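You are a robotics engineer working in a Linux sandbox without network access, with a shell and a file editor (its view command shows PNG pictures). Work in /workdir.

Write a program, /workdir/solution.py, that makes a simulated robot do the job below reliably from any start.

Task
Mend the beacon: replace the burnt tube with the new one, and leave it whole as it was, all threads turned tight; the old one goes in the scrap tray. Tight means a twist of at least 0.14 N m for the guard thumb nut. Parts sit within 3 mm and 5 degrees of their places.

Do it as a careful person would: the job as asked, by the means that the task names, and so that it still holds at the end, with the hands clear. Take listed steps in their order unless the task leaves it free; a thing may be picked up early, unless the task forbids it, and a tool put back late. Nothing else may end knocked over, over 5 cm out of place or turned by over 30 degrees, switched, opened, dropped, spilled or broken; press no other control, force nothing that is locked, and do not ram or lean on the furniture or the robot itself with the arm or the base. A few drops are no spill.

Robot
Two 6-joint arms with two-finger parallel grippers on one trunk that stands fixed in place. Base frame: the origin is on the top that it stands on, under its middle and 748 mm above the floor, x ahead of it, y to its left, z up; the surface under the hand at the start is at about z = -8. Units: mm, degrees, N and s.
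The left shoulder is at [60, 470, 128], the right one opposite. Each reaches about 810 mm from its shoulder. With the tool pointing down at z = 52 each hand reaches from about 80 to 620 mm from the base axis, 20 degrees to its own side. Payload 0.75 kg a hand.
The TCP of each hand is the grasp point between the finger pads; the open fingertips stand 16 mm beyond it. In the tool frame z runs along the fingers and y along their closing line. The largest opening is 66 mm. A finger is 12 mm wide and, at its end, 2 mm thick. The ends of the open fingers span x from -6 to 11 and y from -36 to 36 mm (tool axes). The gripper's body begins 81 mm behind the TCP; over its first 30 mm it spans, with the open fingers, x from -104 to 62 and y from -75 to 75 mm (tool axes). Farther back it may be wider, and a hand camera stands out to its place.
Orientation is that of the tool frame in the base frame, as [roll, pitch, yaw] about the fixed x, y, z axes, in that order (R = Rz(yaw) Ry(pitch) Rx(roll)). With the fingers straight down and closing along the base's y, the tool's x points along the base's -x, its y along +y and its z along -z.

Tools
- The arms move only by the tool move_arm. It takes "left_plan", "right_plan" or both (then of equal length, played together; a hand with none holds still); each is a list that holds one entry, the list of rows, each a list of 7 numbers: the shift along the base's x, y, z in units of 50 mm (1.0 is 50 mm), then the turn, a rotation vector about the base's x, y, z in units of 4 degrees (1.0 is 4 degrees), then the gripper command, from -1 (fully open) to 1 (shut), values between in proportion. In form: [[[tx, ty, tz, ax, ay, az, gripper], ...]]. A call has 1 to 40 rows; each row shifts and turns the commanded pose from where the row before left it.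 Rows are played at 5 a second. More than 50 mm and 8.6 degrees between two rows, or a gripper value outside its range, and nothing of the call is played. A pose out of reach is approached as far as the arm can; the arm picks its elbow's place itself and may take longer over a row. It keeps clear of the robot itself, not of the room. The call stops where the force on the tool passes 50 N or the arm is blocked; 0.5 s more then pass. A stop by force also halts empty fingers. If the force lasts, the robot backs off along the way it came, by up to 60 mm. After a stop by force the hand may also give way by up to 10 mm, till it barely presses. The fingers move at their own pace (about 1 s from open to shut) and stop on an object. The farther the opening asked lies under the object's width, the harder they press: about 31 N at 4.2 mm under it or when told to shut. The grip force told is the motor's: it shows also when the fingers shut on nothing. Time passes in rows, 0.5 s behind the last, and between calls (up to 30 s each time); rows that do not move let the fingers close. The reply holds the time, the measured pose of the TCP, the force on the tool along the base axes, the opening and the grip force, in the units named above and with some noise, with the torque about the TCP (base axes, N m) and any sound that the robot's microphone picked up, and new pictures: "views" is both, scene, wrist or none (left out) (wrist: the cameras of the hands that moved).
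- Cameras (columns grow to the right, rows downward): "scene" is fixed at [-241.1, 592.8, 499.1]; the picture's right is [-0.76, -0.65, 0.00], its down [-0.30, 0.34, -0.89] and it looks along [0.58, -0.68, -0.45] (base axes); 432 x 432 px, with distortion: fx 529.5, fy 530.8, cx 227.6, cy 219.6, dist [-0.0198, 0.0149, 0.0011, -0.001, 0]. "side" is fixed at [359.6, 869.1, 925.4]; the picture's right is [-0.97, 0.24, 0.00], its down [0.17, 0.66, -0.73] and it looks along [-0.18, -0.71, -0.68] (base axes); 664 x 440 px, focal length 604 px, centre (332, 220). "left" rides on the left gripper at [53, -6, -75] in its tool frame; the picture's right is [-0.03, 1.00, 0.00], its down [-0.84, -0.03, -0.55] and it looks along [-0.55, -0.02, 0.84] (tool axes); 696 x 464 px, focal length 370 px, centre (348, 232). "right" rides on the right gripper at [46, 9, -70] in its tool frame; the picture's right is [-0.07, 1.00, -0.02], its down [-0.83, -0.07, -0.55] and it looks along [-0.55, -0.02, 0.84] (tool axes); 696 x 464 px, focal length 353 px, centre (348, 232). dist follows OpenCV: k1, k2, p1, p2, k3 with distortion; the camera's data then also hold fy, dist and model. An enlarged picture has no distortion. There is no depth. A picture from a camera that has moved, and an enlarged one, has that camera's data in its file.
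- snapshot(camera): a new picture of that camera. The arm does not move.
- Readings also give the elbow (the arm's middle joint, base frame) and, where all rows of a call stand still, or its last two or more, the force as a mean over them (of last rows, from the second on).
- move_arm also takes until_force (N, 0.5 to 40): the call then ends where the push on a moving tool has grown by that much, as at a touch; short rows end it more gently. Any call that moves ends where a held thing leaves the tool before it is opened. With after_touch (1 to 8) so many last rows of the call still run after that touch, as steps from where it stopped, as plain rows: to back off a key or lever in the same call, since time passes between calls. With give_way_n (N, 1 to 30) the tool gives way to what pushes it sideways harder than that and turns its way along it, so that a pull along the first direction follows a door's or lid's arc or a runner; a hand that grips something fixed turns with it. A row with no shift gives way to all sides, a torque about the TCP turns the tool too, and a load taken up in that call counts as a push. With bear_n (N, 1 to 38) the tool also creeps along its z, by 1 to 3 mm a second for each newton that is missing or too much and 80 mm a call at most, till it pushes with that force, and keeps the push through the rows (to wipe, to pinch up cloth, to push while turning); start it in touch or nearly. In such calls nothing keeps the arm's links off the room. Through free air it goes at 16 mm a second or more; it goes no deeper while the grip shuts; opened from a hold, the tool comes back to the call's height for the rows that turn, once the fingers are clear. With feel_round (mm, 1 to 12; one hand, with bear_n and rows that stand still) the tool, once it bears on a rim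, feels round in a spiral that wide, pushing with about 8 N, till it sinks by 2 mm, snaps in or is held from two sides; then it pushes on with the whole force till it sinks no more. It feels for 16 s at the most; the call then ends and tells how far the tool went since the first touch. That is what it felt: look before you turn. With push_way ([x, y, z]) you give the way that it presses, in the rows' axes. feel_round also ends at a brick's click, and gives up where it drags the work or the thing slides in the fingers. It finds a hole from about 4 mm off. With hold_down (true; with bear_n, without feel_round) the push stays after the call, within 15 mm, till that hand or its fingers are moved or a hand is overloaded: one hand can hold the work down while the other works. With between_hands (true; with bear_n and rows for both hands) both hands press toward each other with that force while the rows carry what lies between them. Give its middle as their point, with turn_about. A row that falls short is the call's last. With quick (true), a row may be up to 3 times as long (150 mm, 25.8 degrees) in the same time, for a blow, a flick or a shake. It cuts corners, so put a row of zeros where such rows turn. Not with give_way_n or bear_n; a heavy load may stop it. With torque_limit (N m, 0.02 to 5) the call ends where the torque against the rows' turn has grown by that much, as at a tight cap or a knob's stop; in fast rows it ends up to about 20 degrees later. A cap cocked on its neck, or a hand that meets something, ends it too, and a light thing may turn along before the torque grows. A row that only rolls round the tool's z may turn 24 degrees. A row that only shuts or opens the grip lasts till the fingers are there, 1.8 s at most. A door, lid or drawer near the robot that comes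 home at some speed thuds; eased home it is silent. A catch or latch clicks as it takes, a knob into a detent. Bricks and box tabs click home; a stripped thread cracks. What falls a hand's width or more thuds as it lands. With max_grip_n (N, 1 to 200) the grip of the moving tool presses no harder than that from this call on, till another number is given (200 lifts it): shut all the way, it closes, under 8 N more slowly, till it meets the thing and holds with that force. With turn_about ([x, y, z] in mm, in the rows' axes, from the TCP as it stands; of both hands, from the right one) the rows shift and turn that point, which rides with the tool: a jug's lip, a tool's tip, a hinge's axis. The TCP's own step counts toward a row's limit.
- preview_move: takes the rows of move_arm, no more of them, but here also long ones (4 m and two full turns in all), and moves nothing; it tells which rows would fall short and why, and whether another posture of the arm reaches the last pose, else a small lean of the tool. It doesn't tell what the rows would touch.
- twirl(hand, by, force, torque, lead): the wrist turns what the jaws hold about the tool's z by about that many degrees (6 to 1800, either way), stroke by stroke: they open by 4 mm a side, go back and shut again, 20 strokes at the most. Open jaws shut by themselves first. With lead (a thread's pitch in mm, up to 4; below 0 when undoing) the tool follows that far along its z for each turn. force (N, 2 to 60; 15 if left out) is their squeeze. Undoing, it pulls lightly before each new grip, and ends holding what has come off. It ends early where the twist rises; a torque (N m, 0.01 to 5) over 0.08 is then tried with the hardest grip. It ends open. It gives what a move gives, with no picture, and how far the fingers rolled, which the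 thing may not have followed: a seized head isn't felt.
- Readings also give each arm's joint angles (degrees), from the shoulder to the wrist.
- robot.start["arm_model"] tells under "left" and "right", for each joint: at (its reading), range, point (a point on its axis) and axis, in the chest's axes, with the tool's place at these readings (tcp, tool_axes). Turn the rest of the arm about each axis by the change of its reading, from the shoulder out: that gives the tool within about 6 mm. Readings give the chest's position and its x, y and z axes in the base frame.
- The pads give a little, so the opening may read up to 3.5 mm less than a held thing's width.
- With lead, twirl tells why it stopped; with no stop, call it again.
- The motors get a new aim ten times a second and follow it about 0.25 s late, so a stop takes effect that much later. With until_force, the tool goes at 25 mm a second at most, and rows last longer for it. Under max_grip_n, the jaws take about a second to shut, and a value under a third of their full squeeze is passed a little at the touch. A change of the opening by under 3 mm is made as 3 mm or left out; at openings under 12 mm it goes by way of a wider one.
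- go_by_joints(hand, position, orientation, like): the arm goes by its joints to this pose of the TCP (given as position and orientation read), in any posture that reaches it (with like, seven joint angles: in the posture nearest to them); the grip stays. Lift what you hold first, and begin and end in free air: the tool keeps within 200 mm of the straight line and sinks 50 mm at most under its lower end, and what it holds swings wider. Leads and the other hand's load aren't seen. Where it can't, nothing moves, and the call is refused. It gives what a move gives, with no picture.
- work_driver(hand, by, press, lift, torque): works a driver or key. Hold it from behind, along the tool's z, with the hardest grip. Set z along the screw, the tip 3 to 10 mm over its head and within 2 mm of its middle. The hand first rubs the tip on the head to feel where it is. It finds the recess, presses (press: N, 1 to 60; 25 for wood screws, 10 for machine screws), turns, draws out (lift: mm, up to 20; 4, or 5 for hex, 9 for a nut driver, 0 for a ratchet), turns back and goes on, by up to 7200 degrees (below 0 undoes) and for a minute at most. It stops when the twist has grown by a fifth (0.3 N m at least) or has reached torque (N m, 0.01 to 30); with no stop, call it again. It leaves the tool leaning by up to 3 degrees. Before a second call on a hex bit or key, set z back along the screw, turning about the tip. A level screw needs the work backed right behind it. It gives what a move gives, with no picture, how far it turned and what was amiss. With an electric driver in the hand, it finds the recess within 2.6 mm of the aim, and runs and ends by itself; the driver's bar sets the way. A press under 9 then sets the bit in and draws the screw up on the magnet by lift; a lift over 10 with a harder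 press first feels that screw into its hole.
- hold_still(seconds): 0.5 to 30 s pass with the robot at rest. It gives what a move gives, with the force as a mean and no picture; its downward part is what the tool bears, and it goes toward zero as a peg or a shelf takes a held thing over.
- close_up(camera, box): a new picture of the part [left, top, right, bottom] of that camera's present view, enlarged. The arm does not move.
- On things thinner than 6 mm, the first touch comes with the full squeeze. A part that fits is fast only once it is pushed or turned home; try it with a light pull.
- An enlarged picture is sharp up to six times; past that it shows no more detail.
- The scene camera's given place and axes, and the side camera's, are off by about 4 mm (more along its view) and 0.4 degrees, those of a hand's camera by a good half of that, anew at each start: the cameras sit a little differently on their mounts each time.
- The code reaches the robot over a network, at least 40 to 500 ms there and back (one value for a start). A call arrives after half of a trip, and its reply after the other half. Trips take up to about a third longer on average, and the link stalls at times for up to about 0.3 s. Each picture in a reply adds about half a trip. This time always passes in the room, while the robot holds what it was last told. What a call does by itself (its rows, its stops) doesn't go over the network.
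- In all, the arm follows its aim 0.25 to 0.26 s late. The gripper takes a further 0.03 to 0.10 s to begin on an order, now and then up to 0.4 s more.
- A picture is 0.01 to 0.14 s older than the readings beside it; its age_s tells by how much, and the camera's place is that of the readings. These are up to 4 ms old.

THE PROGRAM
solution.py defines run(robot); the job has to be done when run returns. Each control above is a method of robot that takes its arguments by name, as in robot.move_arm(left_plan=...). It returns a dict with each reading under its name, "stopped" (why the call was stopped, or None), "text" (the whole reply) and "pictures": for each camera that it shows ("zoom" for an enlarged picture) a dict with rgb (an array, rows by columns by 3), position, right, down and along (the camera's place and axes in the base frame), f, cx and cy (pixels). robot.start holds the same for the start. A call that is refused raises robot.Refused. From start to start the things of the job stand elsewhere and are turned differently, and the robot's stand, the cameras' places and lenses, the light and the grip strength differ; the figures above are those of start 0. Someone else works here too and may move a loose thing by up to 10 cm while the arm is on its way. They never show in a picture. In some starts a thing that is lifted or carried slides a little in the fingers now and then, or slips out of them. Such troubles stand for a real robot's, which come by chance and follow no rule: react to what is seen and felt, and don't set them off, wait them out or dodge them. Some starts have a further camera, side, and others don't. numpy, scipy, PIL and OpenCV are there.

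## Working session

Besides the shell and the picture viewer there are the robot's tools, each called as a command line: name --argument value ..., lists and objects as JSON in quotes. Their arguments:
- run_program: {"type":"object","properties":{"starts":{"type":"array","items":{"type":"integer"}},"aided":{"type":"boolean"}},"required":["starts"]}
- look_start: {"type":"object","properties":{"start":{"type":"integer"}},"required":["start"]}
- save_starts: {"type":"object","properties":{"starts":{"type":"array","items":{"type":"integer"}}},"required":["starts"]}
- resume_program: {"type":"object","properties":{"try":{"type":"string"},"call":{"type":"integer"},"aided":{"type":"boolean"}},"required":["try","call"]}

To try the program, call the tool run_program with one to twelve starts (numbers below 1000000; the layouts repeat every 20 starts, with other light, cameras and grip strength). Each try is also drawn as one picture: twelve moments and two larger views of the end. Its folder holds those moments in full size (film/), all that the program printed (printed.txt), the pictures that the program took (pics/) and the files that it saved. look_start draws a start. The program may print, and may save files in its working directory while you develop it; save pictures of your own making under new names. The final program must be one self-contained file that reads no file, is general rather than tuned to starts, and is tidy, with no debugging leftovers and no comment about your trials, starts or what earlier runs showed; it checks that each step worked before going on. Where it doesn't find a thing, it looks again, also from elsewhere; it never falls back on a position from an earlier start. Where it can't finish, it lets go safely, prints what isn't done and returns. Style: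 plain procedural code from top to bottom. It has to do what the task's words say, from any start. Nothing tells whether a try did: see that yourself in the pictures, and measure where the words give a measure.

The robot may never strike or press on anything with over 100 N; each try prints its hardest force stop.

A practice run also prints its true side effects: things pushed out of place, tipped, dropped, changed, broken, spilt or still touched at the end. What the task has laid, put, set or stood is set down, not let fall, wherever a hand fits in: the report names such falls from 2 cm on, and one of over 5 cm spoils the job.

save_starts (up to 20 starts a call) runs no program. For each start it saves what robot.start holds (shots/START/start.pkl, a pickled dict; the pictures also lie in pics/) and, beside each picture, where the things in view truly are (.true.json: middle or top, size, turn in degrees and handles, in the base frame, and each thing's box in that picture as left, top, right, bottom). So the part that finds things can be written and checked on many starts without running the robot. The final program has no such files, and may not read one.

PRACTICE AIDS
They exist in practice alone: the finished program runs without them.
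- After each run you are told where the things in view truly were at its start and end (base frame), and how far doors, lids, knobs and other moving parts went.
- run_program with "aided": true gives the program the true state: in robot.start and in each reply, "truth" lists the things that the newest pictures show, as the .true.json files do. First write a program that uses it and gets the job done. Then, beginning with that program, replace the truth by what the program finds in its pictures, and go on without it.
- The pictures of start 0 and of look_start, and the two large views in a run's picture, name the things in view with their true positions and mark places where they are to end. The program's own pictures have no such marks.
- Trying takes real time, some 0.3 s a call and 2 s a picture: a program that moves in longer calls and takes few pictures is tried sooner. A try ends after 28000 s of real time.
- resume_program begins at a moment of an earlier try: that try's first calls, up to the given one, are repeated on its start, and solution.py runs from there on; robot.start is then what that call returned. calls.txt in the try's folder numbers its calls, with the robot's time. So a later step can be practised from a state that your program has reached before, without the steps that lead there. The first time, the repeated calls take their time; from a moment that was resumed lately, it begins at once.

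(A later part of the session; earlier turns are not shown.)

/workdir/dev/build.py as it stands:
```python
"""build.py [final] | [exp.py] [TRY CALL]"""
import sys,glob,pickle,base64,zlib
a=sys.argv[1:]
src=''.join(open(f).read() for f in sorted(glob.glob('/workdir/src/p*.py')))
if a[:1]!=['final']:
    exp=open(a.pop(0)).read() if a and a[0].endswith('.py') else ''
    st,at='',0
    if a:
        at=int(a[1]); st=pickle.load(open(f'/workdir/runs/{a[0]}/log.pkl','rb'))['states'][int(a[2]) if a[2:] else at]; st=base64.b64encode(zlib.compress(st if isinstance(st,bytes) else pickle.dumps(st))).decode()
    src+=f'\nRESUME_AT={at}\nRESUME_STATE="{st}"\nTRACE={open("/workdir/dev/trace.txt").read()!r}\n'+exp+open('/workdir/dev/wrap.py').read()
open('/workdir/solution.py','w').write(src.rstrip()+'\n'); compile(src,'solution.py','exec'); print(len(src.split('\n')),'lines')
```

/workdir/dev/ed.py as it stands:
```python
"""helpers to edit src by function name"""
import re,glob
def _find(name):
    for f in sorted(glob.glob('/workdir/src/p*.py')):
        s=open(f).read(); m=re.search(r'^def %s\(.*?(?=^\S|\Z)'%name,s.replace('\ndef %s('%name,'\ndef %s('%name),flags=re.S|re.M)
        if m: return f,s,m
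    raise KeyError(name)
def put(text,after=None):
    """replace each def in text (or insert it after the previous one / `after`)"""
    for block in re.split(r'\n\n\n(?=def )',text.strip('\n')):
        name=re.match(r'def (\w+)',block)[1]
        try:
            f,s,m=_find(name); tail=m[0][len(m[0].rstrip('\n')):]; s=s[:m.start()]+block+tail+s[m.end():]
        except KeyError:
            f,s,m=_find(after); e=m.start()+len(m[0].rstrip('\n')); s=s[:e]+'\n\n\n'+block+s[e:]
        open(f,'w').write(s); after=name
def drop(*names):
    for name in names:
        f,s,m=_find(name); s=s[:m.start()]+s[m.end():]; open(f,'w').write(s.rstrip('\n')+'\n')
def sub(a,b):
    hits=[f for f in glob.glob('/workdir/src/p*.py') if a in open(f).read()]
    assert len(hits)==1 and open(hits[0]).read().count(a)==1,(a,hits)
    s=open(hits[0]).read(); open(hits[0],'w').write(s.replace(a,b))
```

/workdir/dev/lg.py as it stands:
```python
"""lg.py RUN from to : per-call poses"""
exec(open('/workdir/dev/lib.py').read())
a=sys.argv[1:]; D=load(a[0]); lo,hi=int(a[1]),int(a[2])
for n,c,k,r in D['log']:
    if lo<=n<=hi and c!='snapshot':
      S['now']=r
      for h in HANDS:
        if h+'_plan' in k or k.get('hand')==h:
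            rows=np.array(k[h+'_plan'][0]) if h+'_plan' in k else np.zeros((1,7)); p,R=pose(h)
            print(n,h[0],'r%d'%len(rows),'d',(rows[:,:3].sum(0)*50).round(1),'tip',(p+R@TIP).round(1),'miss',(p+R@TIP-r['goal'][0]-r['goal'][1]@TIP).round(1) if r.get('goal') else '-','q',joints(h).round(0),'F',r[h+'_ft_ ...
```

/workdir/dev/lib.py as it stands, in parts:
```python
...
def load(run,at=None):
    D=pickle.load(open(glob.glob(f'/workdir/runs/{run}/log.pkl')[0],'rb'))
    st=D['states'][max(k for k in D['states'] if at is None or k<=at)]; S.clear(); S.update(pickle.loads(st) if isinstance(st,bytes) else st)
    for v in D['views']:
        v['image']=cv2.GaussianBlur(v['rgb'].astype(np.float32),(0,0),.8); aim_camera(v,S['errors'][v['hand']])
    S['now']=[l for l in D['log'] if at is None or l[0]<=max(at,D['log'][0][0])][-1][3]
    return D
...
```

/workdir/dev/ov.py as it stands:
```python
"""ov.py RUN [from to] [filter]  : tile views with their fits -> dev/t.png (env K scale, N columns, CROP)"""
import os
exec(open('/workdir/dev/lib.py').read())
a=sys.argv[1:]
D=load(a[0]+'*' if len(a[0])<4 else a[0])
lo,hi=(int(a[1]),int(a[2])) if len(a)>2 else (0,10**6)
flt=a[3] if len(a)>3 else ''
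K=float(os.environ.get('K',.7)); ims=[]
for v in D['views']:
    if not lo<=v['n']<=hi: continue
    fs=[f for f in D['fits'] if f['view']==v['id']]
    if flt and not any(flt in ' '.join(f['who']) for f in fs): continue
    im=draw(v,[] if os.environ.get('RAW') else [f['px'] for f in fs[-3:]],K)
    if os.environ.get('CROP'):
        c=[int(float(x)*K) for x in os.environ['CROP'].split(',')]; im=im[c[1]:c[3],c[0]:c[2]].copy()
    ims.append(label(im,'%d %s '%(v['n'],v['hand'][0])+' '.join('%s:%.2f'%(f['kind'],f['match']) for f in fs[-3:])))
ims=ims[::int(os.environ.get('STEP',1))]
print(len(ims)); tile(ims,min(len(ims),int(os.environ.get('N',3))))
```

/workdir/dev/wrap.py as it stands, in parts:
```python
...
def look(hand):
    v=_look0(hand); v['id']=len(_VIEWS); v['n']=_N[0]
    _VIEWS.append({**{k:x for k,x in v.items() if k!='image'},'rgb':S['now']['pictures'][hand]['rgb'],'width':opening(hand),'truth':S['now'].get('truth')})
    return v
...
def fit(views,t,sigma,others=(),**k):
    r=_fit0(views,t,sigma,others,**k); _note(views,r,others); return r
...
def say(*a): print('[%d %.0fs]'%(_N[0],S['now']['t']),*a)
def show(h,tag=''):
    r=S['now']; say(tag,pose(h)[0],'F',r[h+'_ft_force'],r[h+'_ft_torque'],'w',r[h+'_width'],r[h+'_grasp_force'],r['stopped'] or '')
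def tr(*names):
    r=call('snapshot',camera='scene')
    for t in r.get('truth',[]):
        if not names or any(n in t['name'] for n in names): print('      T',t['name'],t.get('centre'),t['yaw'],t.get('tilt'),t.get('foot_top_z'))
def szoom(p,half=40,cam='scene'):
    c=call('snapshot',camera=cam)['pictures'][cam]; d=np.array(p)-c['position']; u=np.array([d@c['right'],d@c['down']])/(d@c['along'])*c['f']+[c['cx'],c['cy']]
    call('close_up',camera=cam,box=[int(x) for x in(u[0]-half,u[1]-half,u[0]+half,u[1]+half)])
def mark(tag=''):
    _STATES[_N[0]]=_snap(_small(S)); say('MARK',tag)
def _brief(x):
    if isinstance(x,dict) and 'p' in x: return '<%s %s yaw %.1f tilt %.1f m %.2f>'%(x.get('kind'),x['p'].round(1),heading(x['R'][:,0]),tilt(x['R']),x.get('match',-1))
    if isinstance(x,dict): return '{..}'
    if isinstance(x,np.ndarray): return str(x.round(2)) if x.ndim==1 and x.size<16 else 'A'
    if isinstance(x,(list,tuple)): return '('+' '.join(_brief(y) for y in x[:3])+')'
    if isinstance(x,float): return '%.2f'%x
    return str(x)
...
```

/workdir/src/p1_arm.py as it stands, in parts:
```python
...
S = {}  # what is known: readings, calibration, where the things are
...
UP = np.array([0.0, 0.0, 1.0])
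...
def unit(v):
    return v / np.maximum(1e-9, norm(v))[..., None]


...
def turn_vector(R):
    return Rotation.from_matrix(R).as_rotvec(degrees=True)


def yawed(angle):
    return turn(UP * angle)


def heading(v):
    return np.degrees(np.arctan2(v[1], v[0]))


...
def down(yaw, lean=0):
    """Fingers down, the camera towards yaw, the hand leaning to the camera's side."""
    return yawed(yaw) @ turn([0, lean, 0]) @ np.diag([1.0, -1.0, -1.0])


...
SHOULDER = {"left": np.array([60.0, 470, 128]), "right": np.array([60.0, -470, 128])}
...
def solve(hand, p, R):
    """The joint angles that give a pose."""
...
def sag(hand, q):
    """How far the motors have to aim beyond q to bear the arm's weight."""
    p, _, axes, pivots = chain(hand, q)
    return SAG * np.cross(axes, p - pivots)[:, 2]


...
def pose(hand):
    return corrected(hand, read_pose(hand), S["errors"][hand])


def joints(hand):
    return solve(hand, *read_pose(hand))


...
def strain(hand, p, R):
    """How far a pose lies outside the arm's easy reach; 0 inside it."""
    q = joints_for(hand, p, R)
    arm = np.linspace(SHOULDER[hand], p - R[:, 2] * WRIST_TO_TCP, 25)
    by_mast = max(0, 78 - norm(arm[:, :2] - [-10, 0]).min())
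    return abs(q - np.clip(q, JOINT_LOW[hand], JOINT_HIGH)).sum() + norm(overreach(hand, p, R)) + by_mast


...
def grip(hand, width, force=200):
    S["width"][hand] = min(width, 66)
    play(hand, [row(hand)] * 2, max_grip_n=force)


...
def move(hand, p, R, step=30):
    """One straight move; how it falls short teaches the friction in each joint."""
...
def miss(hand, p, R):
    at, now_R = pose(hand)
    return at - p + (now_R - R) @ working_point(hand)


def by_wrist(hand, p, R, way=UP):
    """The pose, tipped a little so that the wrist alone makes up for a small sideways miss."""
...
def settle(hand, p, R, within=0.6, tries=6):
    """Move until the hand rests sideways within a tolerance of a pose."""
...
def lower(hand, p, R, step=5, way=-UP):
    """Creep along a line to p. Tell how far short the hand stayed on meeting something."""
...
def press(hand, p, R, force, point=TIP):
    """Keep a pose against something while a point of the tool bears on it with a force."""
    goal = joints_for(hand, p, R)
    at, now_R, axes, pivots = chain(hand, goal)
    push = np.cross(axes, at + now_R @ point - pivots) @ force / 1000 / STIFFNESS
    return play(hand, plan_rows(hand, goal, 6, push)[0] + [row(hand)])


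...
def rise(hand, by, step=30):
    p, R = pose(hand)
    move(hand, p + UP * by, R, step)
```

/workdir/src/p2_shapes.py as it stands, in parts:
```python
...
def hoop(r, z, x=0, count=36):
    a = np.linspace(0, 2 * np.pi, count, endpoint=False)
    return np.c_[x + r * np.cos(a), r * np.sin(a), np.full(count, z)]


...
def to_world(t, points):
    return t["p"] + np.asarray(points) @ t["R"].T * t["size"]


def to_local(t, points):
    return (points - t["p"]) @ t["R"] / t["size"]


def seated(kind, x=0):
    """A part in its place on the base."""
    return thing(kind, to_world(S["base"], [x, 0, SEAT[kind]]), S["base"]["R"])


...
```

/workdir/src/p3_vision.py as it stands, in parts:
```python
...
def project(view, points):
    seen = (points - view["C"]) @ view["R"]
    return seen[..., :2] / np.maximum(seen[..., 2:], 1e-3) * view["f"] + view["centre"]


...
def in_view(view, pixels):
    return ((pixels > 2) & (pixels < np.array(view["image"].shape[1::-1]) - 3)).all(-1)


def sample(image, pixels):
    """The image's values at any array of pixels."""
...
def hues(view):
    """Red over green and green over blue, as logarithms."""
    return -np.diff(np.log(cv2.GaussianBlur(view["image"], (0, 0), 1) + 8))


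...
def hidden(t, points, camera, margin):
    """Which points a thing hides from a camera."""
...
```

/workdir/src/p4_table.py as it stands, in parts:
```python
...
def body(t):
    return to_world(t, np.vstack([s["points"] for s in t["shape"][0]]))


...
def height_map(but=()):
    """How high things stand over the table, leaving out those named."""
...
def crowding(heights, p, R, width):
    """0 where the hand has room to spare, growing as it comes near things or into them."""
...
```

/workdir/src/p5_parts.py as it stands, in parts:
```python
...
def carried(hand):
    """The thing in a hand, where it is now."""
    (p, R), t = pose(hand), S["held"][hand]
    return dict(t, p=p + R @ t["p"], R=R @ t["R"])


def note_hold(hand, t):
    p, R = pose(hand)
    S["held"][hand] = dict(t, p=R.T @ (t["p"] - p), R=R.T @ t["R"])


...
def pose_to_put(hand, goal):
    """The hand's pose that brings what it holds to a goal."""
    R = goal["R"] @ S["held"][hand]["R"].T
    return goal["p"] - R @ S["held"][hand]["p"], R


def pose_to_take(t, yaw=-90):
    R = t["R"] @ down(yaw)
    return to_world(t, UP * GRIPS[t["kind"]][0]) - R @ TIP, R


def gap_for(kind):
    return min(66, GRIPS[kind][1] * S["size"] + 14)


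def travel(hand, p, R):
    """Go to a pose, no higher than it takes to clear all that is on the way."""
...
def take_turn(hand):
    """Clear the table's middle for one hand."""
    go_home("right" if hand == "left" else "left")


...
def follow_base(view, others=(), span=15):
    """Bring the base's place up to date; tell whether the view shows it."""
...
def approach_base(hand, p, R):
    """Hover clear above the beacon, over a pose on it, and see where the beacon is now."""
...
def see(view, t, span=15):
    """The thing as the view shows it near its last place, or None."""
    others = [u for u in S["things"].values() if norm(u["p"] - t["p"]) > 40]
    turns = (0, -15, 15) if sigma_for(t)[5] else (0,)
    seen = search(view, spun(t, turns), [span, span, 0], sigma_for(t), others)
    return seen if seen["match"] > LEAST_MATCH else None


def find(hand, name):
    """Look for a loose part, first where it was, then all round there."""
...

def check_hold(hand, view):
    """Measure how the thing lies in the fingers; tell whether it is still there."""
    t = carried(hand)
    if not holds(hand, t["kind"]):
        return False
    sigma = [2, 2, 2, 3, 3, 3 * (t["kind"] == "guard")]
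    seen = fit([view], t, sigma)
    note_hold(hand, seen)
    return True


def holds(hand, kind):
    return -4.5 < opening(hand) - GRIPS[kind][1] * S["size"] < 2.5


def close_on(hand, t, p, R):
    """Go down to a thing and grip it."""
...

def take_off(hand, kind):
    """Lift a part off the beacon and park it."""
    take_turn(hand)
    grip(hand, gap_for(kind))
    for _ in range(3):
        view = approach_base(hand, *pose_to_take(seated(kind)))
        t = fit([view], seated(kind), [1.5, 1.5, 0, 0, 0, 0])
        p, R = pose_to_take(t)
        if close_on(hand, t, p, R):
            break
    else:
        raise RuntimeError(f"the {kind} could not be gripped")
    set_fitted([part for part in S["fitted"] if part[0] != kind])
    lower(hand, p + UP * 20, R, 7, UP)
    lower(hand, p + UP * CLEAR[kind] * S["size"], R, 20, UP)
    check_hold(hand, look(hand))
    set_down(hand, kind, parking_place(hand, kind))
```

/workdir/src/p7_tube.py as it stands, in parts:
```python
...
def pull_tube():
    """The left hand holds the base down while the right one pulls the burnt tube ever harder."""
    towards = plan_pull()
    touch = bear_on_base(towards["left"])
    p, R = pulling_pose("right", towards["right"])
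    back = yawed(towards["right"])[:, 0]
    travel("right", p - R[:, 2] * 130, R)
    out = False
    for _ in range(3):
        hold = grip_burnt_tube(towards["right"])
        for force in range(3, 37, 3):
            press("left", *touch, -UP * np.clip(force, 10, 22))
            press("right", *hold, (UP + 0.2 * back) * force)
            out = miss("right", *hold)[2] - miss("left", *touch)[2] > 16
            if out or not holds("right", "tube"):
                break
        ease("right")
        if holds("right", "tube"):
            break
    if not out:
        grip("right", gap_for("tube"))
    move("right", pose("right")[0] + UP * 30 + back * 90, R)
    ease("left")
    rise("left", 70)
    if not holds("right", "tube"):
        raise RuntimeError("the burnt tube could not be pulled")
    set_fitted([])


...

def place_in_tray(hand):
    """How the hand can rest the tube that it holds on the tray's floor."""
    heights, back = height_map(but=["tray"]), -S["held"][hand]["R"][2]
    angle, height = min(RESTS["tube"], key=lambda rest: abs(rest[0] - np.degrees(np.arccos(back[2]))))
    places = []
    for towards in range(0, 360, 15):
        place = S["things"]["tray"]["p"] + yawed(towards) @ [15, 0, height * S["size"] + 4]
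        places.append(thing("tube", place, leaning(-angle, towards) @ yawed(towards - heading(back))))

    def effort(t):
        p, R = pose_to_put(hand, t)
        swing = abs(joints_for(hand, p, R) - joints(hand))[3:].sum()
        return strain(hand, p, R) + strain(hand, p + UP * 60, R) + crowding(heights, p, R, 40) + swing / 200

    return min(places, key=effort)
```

View /workdir/dev/t.png

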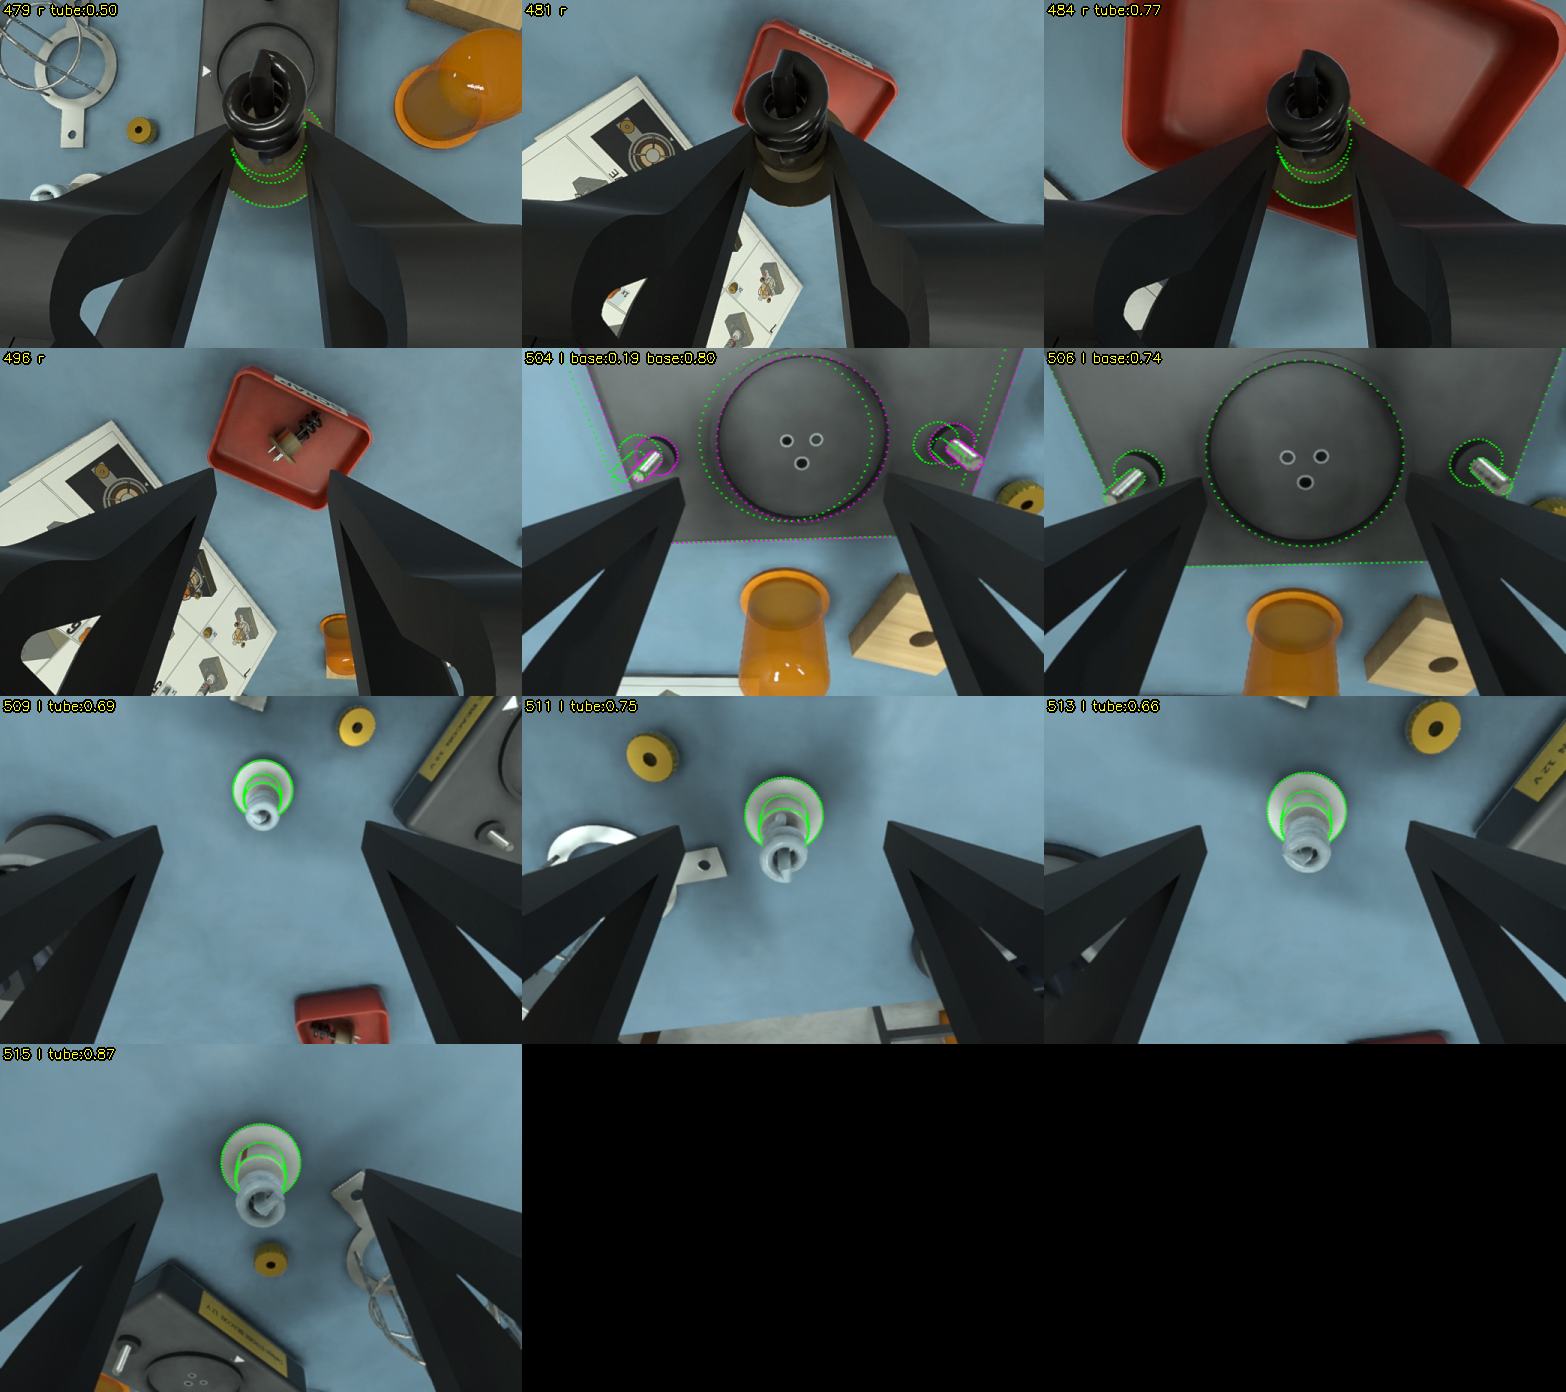

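```bash
cd /workdir
python - <<'E'
import sys; sys.path.insert(0,'dev')
from ed import *
sub("np.clip(force, 10, 22)","np.clip(0.7 * force, 10, 17)")
put('''
def by_stripe(view, t):
    """The tube, turned so that its -y is at its red stripe; None if the view does not show that."""
    outward = hoop(1, 0, count=120)
    points = to_world(t, 11.84 * outward + UP * np.array([8, 11, 14])[:, None, None])
    pixels = project(view, points)
    visible = outward @ unit(to_local(t, view["C"]) * [1, 1, 0]) > 0.45
    visible &= in_view(view, pixels[1]) & ~hidden(view["fingers"], points[1], view["C"], 0.7)
    if visible.sum() < 12:
        return None
    red = sample(hues(view), pixels)[:, visible, 0].mean(0)
    red = np.maximum(red - np.median(red) - 0.25, 0)
    if red.sum() < 0.6:
        return None
    return dict(t, R=t["R"] @ yawed(heading(red @ outward[visible]) + 90))


def find_stripe(hand, t):
    """Look at the standing tube from all sides until its stripe shows."""
    for yaw in heading(SHOULDER[hand] - t["p"]) + np.array([0, 70, 140, -70, -140]):
        R = down(yaw)
        places = [t["p"] + UP * 115 + R[:, 0] * out for out in (75, 45, 15)]
        travel(hand, min(places, key=lambda p: strain(hand, p, R) + crowding(height_map(), p, R, 66)), R)
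        view = look(hand)
        seen = see(view, t)
        striped = seen and by_stripe(view, seen)
        if striped:
            return striped
    return None
''',after='place_in_tray')
put('''
def taking_pose(hand, name):
    """The best pose for taking a standing part; the camera is to face the part's -y if it can."""
    t, heights = S["things"][name], height_map(but=[name])

    def effort(yaw):
        p, R = pose_to_take(t, yaw - 90)
        return strain(hand, p, R) + crowding(heights, p, R, gap_for(t["kind"])) + abs(yaw) / 30

    return pose_to_take(t, min(range(-180, 180, 15), key=effort) - 90)


def take(hand, name):
    """Pick up a part that stands on the table; tell whether that worked."""
    t = S["things"][name]
    take_turn(hand)
    grip(hand, gap_for(t["kind"]))
    p, R = taking_pose(hand, name)
    travel(hand, np.r_[p[:2], body(t)[:, 2].max() + 36], R)
    seen = see(look(hand), t)
    if not seen or not close_on(hand, seen, to_world(seen, to_local(t, p)), seen["R"] @ t["R"].T @ R):
        return False
    del S["things"][name]
    rise(hand, 25, 10)
    return check_hold(hand, look(hand))


def line_up(hand, kind, height, x=0):
    """Hold a part just over its seat, going by what the camera shows of both. Give the pose to seat it."""
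    for above, within in ((height + 6, 1.5), (height, 0.3)):
        p, R = pose_to_put(hand, seated(kind, x))
        move(hand, *by_wrist(hand, p + UP * above, R), 10)
        settle(hand, p + UP * above, R, within, 8)
        view = look(hand)
        if not check_hold(hand, view):
            return None
        follow_base(view, [carried(hand)])
    p, R = pose_to_put(hand, seated(kind, x))
    settle(hand, p + UP * height, R, 0.25, 8)
    return p, R
''',after='take_off')
put('''
def check_hold(hand, view):
    """Measure how the thing lies in the fingers; tell whether it is still there."""
    t = carried(hand)
    if not holds(hand, t["kind"]):
        return False
    seen = fit([view], t, [2, 2, 2, 3, 3, 3 * (t["kind"] == "guard")])
    note_hold(hand, t["kind"] == "tube" and by_stripe(view, seen) or seen)
    return True
''')
E
cat > dev/exp.py <<'E'
def held(h): t=S['held'][h]; say('held',t['p'],turn_vector(t['R']@down(-90)),t.get('match'))
def experiment(robot):
    h="left"
    grip(h,66)
    t=find_stripe(h,find(h,"new tube")); S['things']['new tube']=t; say(_brief(t))
    say(take(h,"new tube")); held(h)
    mark('taken')
    check_hold(h,approach_base(h,*pose_to_put(h,seated("tube")))); held(h)
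    p,R=line_up(h,"tube",15); held(h); say(_brief(S['base']))
    tr('new','base'); szoom(p,30)
    mark('lined')
    say(lower(h,p,R,2)); show(h)
    tr('new','base'); szoom(p,30); look(h)
    for f in(5,10,15,20,25,30):
        press(h,*pose(h),-UP*f); show(h,f); say(miss(h,p,R))
    tr('new','base'); szoom(p,30); look(h)
E
echo "stand_tube* unscrew* take_off* pull_tube* set_down find close_on lift_nut base_stayed standing_place parking_place find_base" > dev/trace.txt
python dev/build.py dev/exp.py 023_start14 501
```

```text
1647 lines
```

resume_program --try "023_start14" --call 501 --aided true

```text
start 14: the program ran to its end; ended at 785 s after 75 calls; force stops 0; side effects: beacon tube is still touched; picture: runs/024_start14/film.png
truly, at the start (base frame, mm): beacon base middle [298.0, 183.0, 24.0], turned -96.0 degrees; new tube middle [369.0, -46.0, 11.0], turned -76.0 degrees; amber dome middle [299.0, 184.0, 69.0], turned -96.0 degrees; wire guard middle [298.0, 183.0, 83.0], turned -96.0 degrees; guard thumb nut middle [305.0, 244.0, 47.0], turned 127.0 degrees; guard thumb nut middle [291.0, 121.0, 45.0], turned -96.0 degrees; scrap top [305.0, -173.0, -2.0], turned -64.0 degrees; spare tube holder middle [478.0, 242.0, 5.0], turned -123.0 degrees; alarm clock middle [546.0, -604.0, 67.0], turned -112.0 degrees; scrap tray middle [305.0, -173.0, 11.0], turned -64.0 degrees
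truly, at the end (base frame, mm): beacon base middle [304.0, 182.0, 24.0], turned -101.0 degrees; new tube middle [304.0, 182.0, 50.0], turned -101.0 degrees; reflector ring middle [314.0, 323.0, 2.0], turned -103.0 degrees; clear inner lens middle [433.0, 340.0, 26.0], turned -104.0 degrees; amber dome middle [434.0, 145.0, 33.0], turned -98.0 degrees; wire guard middle [133.0, 231.0, 42.0], turned -97.0 degrees; guard thumb nut middle [372.0, 297.0, 2.0], turned -51.0 degrees; guard thumb nut middle [192.0, 161.0, 2.0], turned 21.0 degrees; burnt tube middle [305.0, -160.0, 27.0], turned 58.0 degrees; scrap top [305.0, -173.0, -2.0], turned -64.0 degrees; spare tube holder middle [478.0, 242.0, 5.0], turned -123.0 degrees; scrap tray middle [305.0, -173.0, 11.0], turned -64.0 degrees; leaflet middle [577.0, -125.0, 125.0], turned -103.0 degrees; fuse bin middle [613.0, 464.0, 56.0], turned -91.0 degrees
[504 725s]   find(left new tube) -> <tube [141.1 111.7   4.7] yaw 160.4 tilt 0.2 m 0.77>
[510 732s] <tube [140.6 111.8   4.7] yaw -9.1 tilt 0.1 m 0.74>
[522 744s]   close_on(left <tube [140.4 112.2   4.8] yaw -9.1 tilt 0.2 m 0.77> [140.84 115.47  26.46]) -> True
[524 745s] True
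[524 745s] held [ 3.15  0.96 20.83] [ 0.1  -0.94 -0.66] 0.6673401416568406
[524 745s] MARK taken
[527 750s] held [ 3.11  0.86 21.03] [ 0.08 -0.97 -0.65] 0.6813115922918728
[547 766s] held [ 3.34  0.8  20.87] [ 0.08 -1.02 -0.71] 0.6958501223573642
[547 766s] <base [301.5 183.1  28.3] yaw -100.9 tilt 0.0 m 0.72>
      T beacon base [304.0, 182.0, 24.0] -101.0 0 [-5.0, 53.0]
      T new tube [305.0, 182.0, 66.0] -101.0 1 [33.0, 98.0]
[550 766s] MARK lined
[562 776s] 4.384436911459638
[562 776s]  [304.71 181.48  53.55] F [-1.3, 3.1, 19.1] [0.31, 0.28, -0.08] w 22.6 19.0 
      T beacon base [304.0, 182.0, 24.0] -101.0 0 [-5.0, 53.0]
      T new tube [304.0, 182.0, 54.0] -101.0 1 [22.0, 86.0]
[567 778s] 5 [304.69 181.48  53.43] F [-0.9, 0.9, 17.9] [0.28, 0.24, -0.06] w 22.6 19.4 
[567 778s] [-0.16 -0.12  4.27]
[568 779s] 10 [304.8  181.64  52.46] F [-0.8, 0.1, 18.8] [0.06, 0.19, -0.07] w 22.6 19.1 
[568 779s] [0.03 0.07 3.29]
[569 780s] 15 [304.66 181.69  49.88] F [0.4, -4.3, 20.5] [0.03, 0.01, -0.04] w 22.6 19.1 
[569 780s] [-0.04  0.1   0.69]
[570 782s] 20 [304.56 181.65  49.6 ] F [1.7, -5.2, 31.2] [0.04, 0.17, 0.02] w 22.6 19.7 
[570 782s] [-0.07  0.06  0.4 ]
[571 783s] 25 [304.37 181.8   49.24] F [2.1, -6.5, 37.0] [0.05, 0.14, 0.14] w 22.6 19.2 
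[571 783s] [-0.14  0.24  0.02]
[572 784s] 30 [304.29 181.77  49.17] F [2.4, -7.8, 44.0] [-0.08, 0.44, 0.13] w 22.6 19.3 
[572 784s] [-0.14  0.23 -0.05]
      T beacon base [304.0, 182.0, 24.0] -101.0 0 [-5.0, 53.0]
      T new tube [304.0, 182.0, 50.0] -101.0 0 [19.0, 82.0]
[576 784s] MARK end
real 57.83686828613281 cpu 1.520144112
```

```bash
cd /workdir && python dev/lg.py 024_start14 526 572 | cut -c1-170 | sed 's/ \+/ /g; s/q \[[^]]*\]//'; python - <<'E'
exec(open('/workdir/dev/lib.py').read())
D=load('024_start14')
for n,c,k,r in D['log']:
    for l in r['text'].split('\n'):
        if 'sound' in l or 'click' in l or 'thud' in l: print(n,l)
print(r.keys())
E
K=.75 N=3 python dev/ov.py 024_start14 505 580
```

```text
526 l r13 d [163.2 62. 22.2] tip [298.3 175.7 72.2] miss [-0.2 -0.3 0.3]  F [-4.2, 4.4, -1.1] T 0.08 w 22.6 18.8 
528 l r2 d [ 0.6 9.8 -22. ] tip [300.3 181.8 54.7] miss [-0.9 -0.3 0.6]  F [0.0, -0.6, 2.0] T 0.11 w 22.6 19.2 
530 l r1 d [ 1.4 0.6 -6.5] tip [301.1 182.2 47.7] miss [-0.5 0. -0.5]  F [0.2, -1.5, 2.3] T -0.05 w 22.6 19.8 
531 l r1 d [ 0.6 -0.2 0.2] tip [301.5 183.2 46.7] miss [-0.1 1. -1. ]  F [-0.9, 0.3, 1.3] T -0.04 w 22.6 19.5 
532 l r1 d [-0.2 -1.5 0.3] tip [301.3 182.8 46. ] miss [-0.3 0.6 -0.7]  F [-1.6, -0.1, 0.2] T 0.04 w 22.6 19.1 
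533 l r1 d [ 2.5 -3.1 10.7] tip [302.2 181.8 48.1] miss [ 0.6 -0.4 -0.1]  F [-0.6, 0.2, -3.1] T 0.03 w 22.6 19.0 
534 l r1 d [-0.7 0.5 -0.4] tip [302. 181.9 48.1] miss [ 0.4 -0.3 0. ]  F [1.4, -2.7, -2.6] T 0.05 w 22.6 19.5 
535 l r1 d [-0.6 0.4 -0.3] tip [302. 181.8 48.1] miss [ 0.4 -0.4 0. ]  F [1.2, -2.2, -2.4] T 0.06 w 22.6 19.4 
536 l r1 d [-0.5 0.4 -0.3] tip [300.9 182.8 48.2] miss [-0.7 0.6 0.1]  F [-0.3, 0.2, -2.4] T -0.09 w 22.6 19.1 
537 l r1 d [ 1.8 -0.4 0.4] tip [302.6 181.7 49. ] miss [ 1. -0.5 0.8]  F [2.3, -3.5, -1.6] T 0.05 w 22.6 19.5 
538 l r1 d [-1.8 0.1 -0.4] tip [302.2 182.2 49.3] miss [ 0.6 -0. 0.3]  F [1.3, -2.5, -2.2] T 0.08 w 22.6 19.8 
540 l r1 d [-0.8 0.1 -0.3] tip [302.2 182.2 49.3] miss [ 0.7 -0.1 0. ]  F [3.0, -2.3, -2.2] T 0.05 w 22.6 18.9 
541 l r1 d [-0.8 0.1 -0.3] tip [300. 182.1 49.5] miss [-1.5 -0.2 0.2]  F [0.4, -1.4, -1.7] T 0.14 w 22.6 18.9 
542 l r1 d [2.2 0.3 0.6] tip [301. 181.7 49.3] miss [-0.5 -0.5 -0.2]  F [0.6, -1.7, -1.7] T 0.02 w 22.6 19.3 
543 l r1 d [0.3 0.6 0.1] tip [301.3 182.5 49.4] miss [-0.2 0.2 0.1]  F [0.4, -1.1, -2.7] T -0.02 w 22.6 19.0 
544 l r1 d [ 0.4 -0.4 0.1] tip [302.7 182. 49.3] miss [ 1.2 -0.2 -0.1]  F [2.2, -2.2, -1.8] T -0.08 w 22.6 19.3 
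545 l r1 d [-2. -0.1 -0.4] tip [302.4 182.4 49.3] miss [0.9 0.1 0. ]  F [1.0, -2.4, -1.6] T 0.04 w 22.6 18.6 
546 l r1 d [-0.9 -0. -0.3] tip [299.9 182.4 49.5] miss [-1.5 0.2 0.2]  F [-0.7, -1.8, -1.7] T 0.06 w 22.6 19.0 
547 l r1 d [2.5 0.1 0.7] tip [302.2 182.4 49.3] miss [ 0.7 0.2 -0.2]  F [1.6, -2.4, -1.8] T -0.06 w 22.6 18.8 
551 l r1 d [ -3.1 1.8 -10.6] tip [301.4 182.5 47.7] miss [-0. 0.3 0.4]  F [-0.5, -1.0, 1.4] T 0.06 w 22.6 19.5 
552 l r1 d [ 0.1 -0.2 -2. ] tip [301.5 182.2 45.5] miss [ 0. -0. -0.2]  F [0.8, -0.6, 2.3] T 0.07 w 22.6 19.5 
553 l r1 d [ 0. 0.1 -2. ] tip [301.5 182.2 44.1] miss [-0. -0.1 0.6]  F [-0.4, 0.0, 3.4] T 0.06 w 22.6 19.9 
554 l r1 d [ 0.3 0.4 -2. ] tip [301.7 182.3 43. ] miss [0.2 0.1 0.9]  F [-1.2, -0.7, 4.5] T 0.03 w 22.6 19.2 
555 l r1 d [-0.6 -0.5 -2. ] tip [301.5 182.4 42.1] miss [0. 0.1 1.1]  F [-1.6, 1.8, 7.5] T 0.0 w 22.6 19.3 
556 l r1 d [-0. -0.1 -2. ] tip [301.3 182.4 40.4] miss [-0.2 0.1 0.3]  F [-1.0, 1.2, 9.2] T 0.01 w 22.6 19.5 
557 l r1 d [ 0.5 0.3 -2. ] tip [301.4 182.4 39.9] miss [-0.1 0.1 1.5]  F [-1.9, 2.0, 11.4] T -0.01 w 22.6 18.7 
558 l r1 d [-0.8 0.5 -2. ] tip [301.3 182.2 38.8] miss [-0.2 -0. 0.9]  F [-1.4, 1.6, 14.8] T 0.0 w 22.6 19.4 
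559 l r1 d [ 0.5 0.4 -2. ] tip [301.4 182.2 38.5] miss [-0.1 -0.1 1.7]  F [-3.0, 3.6, 18.2] T -0.08 w 22.6 18.4 
560 l r1 d [-0.7 0.9 -2. ] tip [301.3 182.1 38. ] miss [-0.2 -0.1 1.5]  F [-2.0, 1.9, 18.0] T -0.11 w 22.6 19.4 
561 l r1 d [ 0.1 -0.1 -1.2] tip [301.3 182.2 37.8] miss [-0.2 -0.1 1.8]  F [-2.2, 2.4, 19.3] T -0.1 w 22.6 18.7 
562 l r1 d [-0.1 0.4 -0.5] tip [301.3 182.2 37.6] miss [-0.1 -0.1 1.8]  F [-1.3, 3.1, 19.1] T -0.08 w 22.6 19.0 
567 l r2 d [-0.7 1.3 1.7] tip [301.3 182.2 37.5] miss -  F [-0.9, 0.9, 17.9] T -0.06 w 22.6 19.4 
568 l r3 d [-2.2 3.4 -5.2] tip [301.5 182.3 36.5] miss -  F [-0.8, 0.1, 18.8] T -0.07 w 22.6 19.1 
569 l r3 d [-2.3 4.4 -6. ] tip [301.4 182.4 33.9] miss -  F [0.4, -4.3, 20.5] T -0.04 w 22.6 19.1 
570 l r3 d [-2.7 4. -7.4] tip [301.3 182.4 33.6] miss -  F [1.7, -5.2, 31.2] T 0.02 w 22.6 19.7 
571 l r3 d [-2.4 3.5 -5.1] tip [301.2 182.5 33.2] miss -  F [2.1, -6.5, 37.0] T 0.14 w 22.6 19.2 
572 l r3 d [-2.7 3.6 -5.1] tip [301.2 182.5 33.1] miss -  F [2.4, -7.8, 44.0] T 0.13 w 22.6 19.3 
dict_keys(['stopped', 'text', 't', 'left_position', 'left_orientation', 'left_ft_force', 'left_ft_torque', 'left_width', 'left_grasp_force', 'left_joint angles', 'left_elbow', 'right_position', 'right_orientation', 'right_ft_force', 'right_ft_torque', 'right_width', 'right_grasp_force', 'right_joint angles', 'right_elbow', "right joints allow a turn about the tool's z of", 'chest position', 'chest axes', 'truth', 'left_mean force', 'right_mean force', "left joints allow a turn about the tool's z of", 'taken', '7.19 times; it has an f, cx and cy of its own', 'heard', 'lead', 'goal'])
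10
```

View /workdir/dev/t.png

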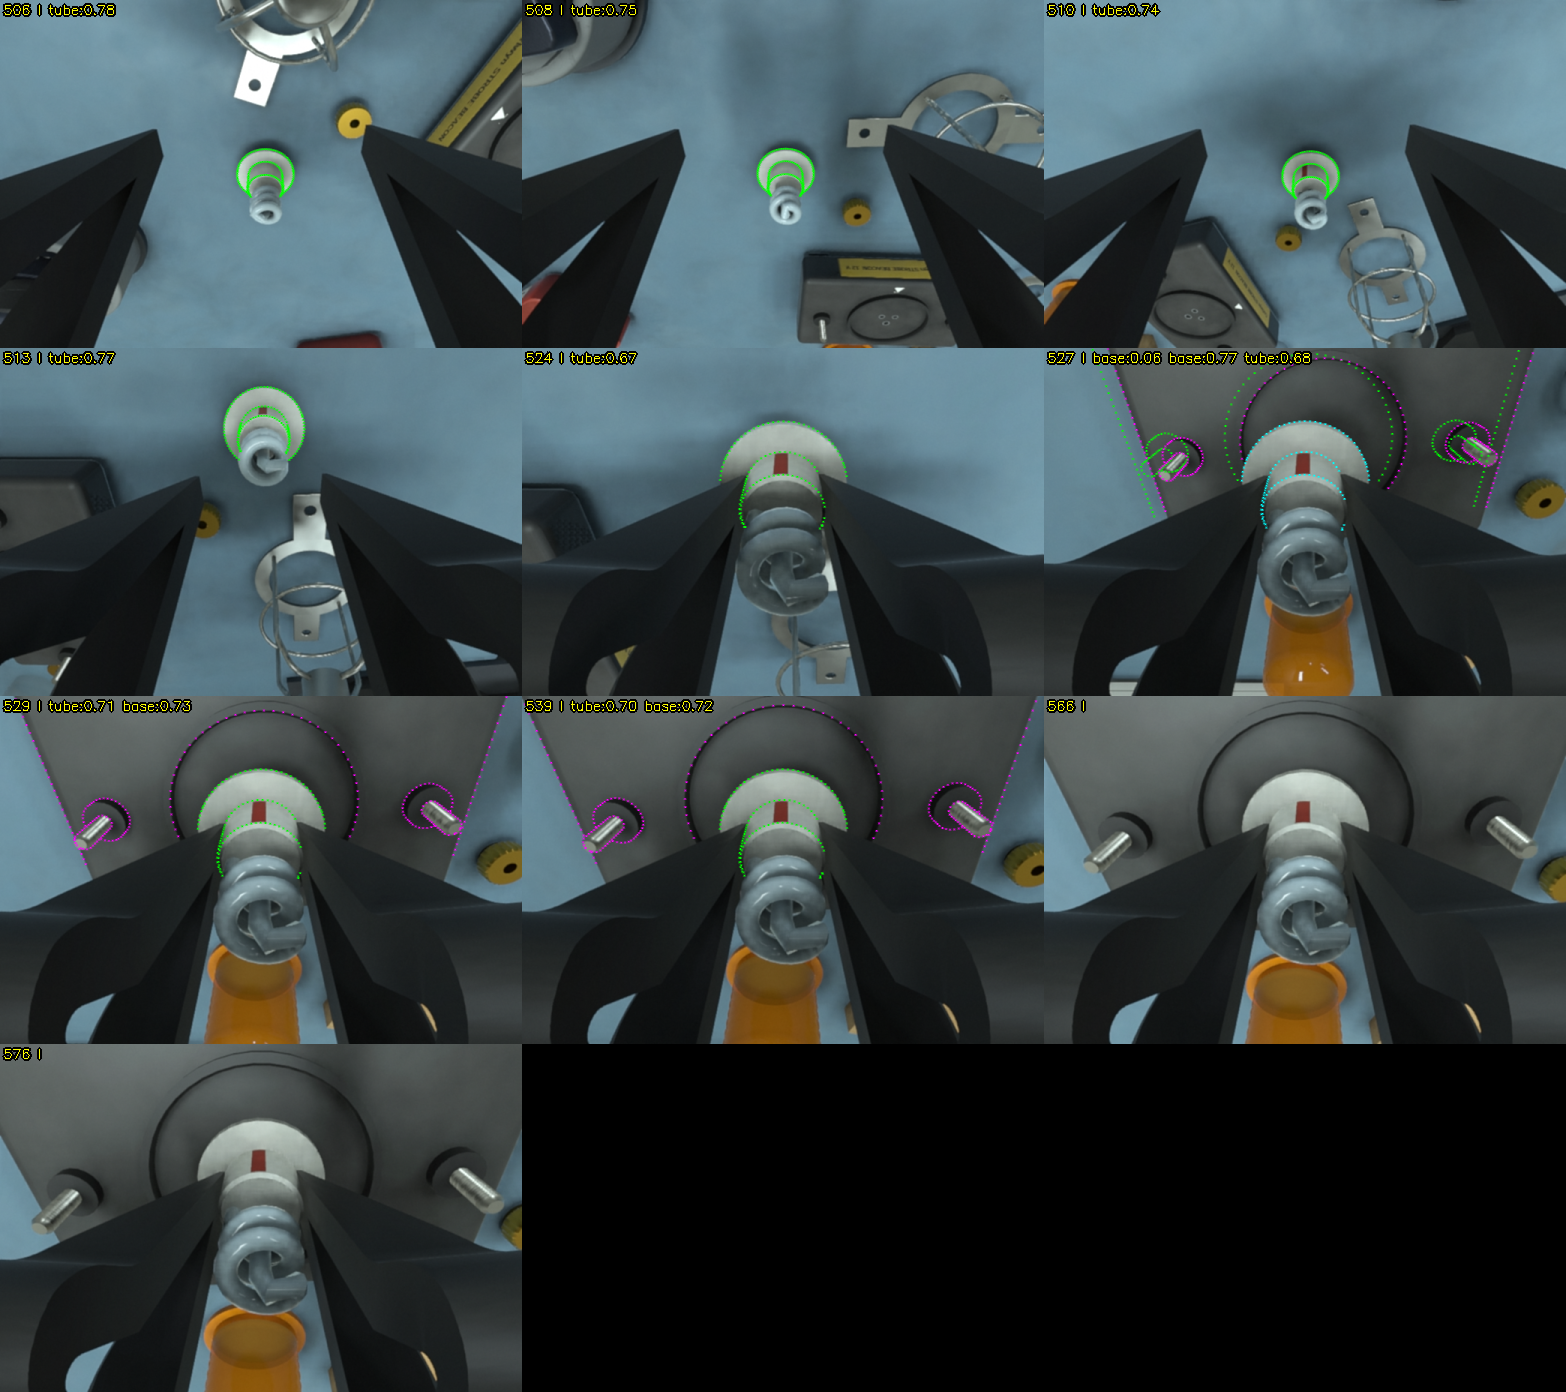

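```bash
cd /workdir && cat > dev/jl.py <<'E'
exec(open('/workdir/dev/lib.py').read())
a=sys.argv[1:]; D=load(a[0]); lo,hi=int(a[1]),int(a[2]); h=a[3]; q0=None
for n,c,k,r in D['log']:
    if lo<=n<=hi and h+'_plan' in k:
        S['now']=r; q=joints(h); st=D['states'][n]; aq=solve(h,*st['aim'][h])
        if q0 is not None: print(n,'daim',(aq-a0).round(2),'dq',(q-q0).round(2),'lead',(aq-q-sag(h,q)).round(2),'b4',st['play'][h][:,3].round(2))
        q0,a0=q,aq
E
python dev/jl.py 024_start14 528 554 left; python - <<'E'
exec(open('/workdir/dev/lib.py').read())
for run in('023_start14','024_start14'):
  D=load(run)
  for n,c,k,r in D['log']:
    for l in r['text'].split('\n'):
        if 'heard' in l: print(n,l)
E
```

```text
530 daim [ 0.    0.58  0.57  0.42 -1.3  -1.  ] dq [ 0.03  0.6   0.66  0.19 -1.36 -0.28] lead [ 0.42  0.8  -0.03  0.3   0.06 -0.58] b4 [0.09 0.3 ]
531 daim [ 0.   -0.01 -0.02  0.11 -0.12 -0.02] dq [ 0.09  0.14  0.01  0.1   0.05 -0.05] lead [ 0.33  0.65 -0.06  0.31 -0.11 -0.55] b4 [0.09 0.31]
532 daim [ 0.   -0.02 -0.02 -0.38 -0.22  0.88] dq [ 0.02  0.11 -0.   -0.17 -0.1   0.11] lead [ 0.31  0.52 -0.09  0.09 -0.24  0.23] b4 [0.09 0.31]
533 daim [ 0.   -1.05 -0.78 -0.05  0.47  0.15] dq [ 0.    0.03 -0.5   0.02  0.48  0.07] lead [ 0.31 -0.56 -0.35  0.03 -0.25  0.31] b4 [0.03 0.28]
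534 daim [-0.    0.03  0.03 -0.06  0.18  0.08] dq [-0.01 -0.03  0.05 -0.   -0.01  0.09] lead [ 0.32 -0.5  -0.37 -0.03 -0.06  0.3 ] b4 [-0.03  0.26]
535 daim [-0.01  0.02  0.04 -0.04  0.13 -0.37] dq [-0.01  0.01 -0.02  0.    0.   -0.01] lead [ 0.32 -0.49 -0.32 -0.07  0.07 -0.06] b4 [-0.07  0.24]
536 daim [ 0.    0.02  0.02 -0.02  0.15 -0.45] dq [-0.01 -0.03  0.03 -0.04  0.36  0.  ] lead [ 0.32 -0.44 -0.33 -0.05 -0.15 -0.51] b4 [-0.05  0.25]
537 daim [ 0.   -0.04 -0.03  0.34 -0.39 -0.05] dq [ 0.03 -0.13  0.01  0.1  -0.47 -0.4 ] lead [ 0.29 -0.34 -0.36  0.19 -0.06 -0.16] b4 [-0.07  0.19]
538 daim [ 0.    0.04  0.04 -0.39  0.3   1.  ] dq [-0.01 -0.03 -0.03  0.02  0.22  0.37] lead [ 0.3  -0.28 -0.3  -0.22  0.02  0.46] b4 [-0.22  0.13]
540 daim [ 0.    0.03  0.02 -0.15  0.13  0.03] dq [0. 0. 0. 0. 0. 0.] lead [ 0.3  -0.25 -0.28 -0.37  0.16  0.5 ] b4 [-0.37  0.07]
541 daim [ 0.    0.03  0.02 -0.15  0.13  0.03] dq [ 0.    0.02 -0.05 -0.52  0.43  0.22] lead [ 0.3  -0.24 -0.21  0.   -0.14  0.31] b4 [0.   0.22]
542 daim [ 0.   -0.06 -0.05  0.58 -0.26 -0.7 ] dq [-0.03  0.02 -0.    0.22 -0.25 -0.02] lead [ 0.33 -0.32 -0.26  0.37 -0.15 -0.37] b4 [0.06 0.37]
543 daim [ 0.   -0.01 -0.01  0.21  0.08 -0.23] dq [-0.02 -0.05  0.04  0.25  0.05 -0.24] lead [ 0.35 -0.28 -0.31  0.34 -0.12 -0.37] b4 [0.05 0.34]
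544 daim [ 0.   -0.01 -0.01  0.01 -0.13 -0.03] dq [ 0.1  -0.01  0.03  0.04 -0.38  0.1 ] lead [ 0.25 -0.29 -0.35  0.3   0.13 -0.49] b4 [0.03 0.3 ]
545 daim [ 0.    0.05  0.04 -0.5   0.3   0.75] dq [-0.01  0.01 -0.02  0.02  0.15 -0.02] lead [ 0.26 -0.25 -0.29 -0.22  0.28  0.28] b4 [-0.22  0.2 ]
546 daim [ 0.    0.03  0.03 -0.23  0.13  0.07] dq [-0.06  0.01 -0.04 -0.43  0.49  0.12] lead [ 0.32 -0.23 -0.23 -0.02 -0.09  0.23] b4 [-0.02  0.28]
547 daim [ 0.   -0.07 -0.06  0.62 -0.36 -0.87] dq [-0.    0.    0.02  0.52 -0.42 -0.32] lead [ 0.32 -0.3  -0.31  0.08 -0.02 -0.32] b4 [-0.1   0.08]
551 daim [ 0.    1.19  0.58 -0.38 -0.33  0.77] dq [ 0.    0.15  0.14 -0.16 -0.14  0.08] lead [ 0.32  0.75  0.12 -0.15 -0.21  0.37] b4 [-0.15  0.06]
552 daim [ 0.    0.18  0.17 -0.05 -0.42  0.08] dq [-0.02  0.25  0.12 -0.01 -0.37  0.01] lead [ 0.34  0.68  0.17 -0.18 -0.26  0.45] b4 [-0.18  0.04]
553 daim [-0.    0.19  0.17  0.   -0.34  0.04] dq [ 0.04  0.09  0.17 -0.1  -0.33  0.1 ] lead [ 0.3   0.77  0.17 -0.08 -0.27  0.39] b4 [-0.18  0.04]
554 daim [ 0.    0.19  0.17  0.14 -0.34  0.02] dq [ 0.01  0.06  0.16  0.07 -0.29 -0.01] lead [ 0.29  0.9   0.18 -0.   -0.32  0.41] b4 [-0.2 -0. ]
473 heard: pop
569 heard: snap
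```

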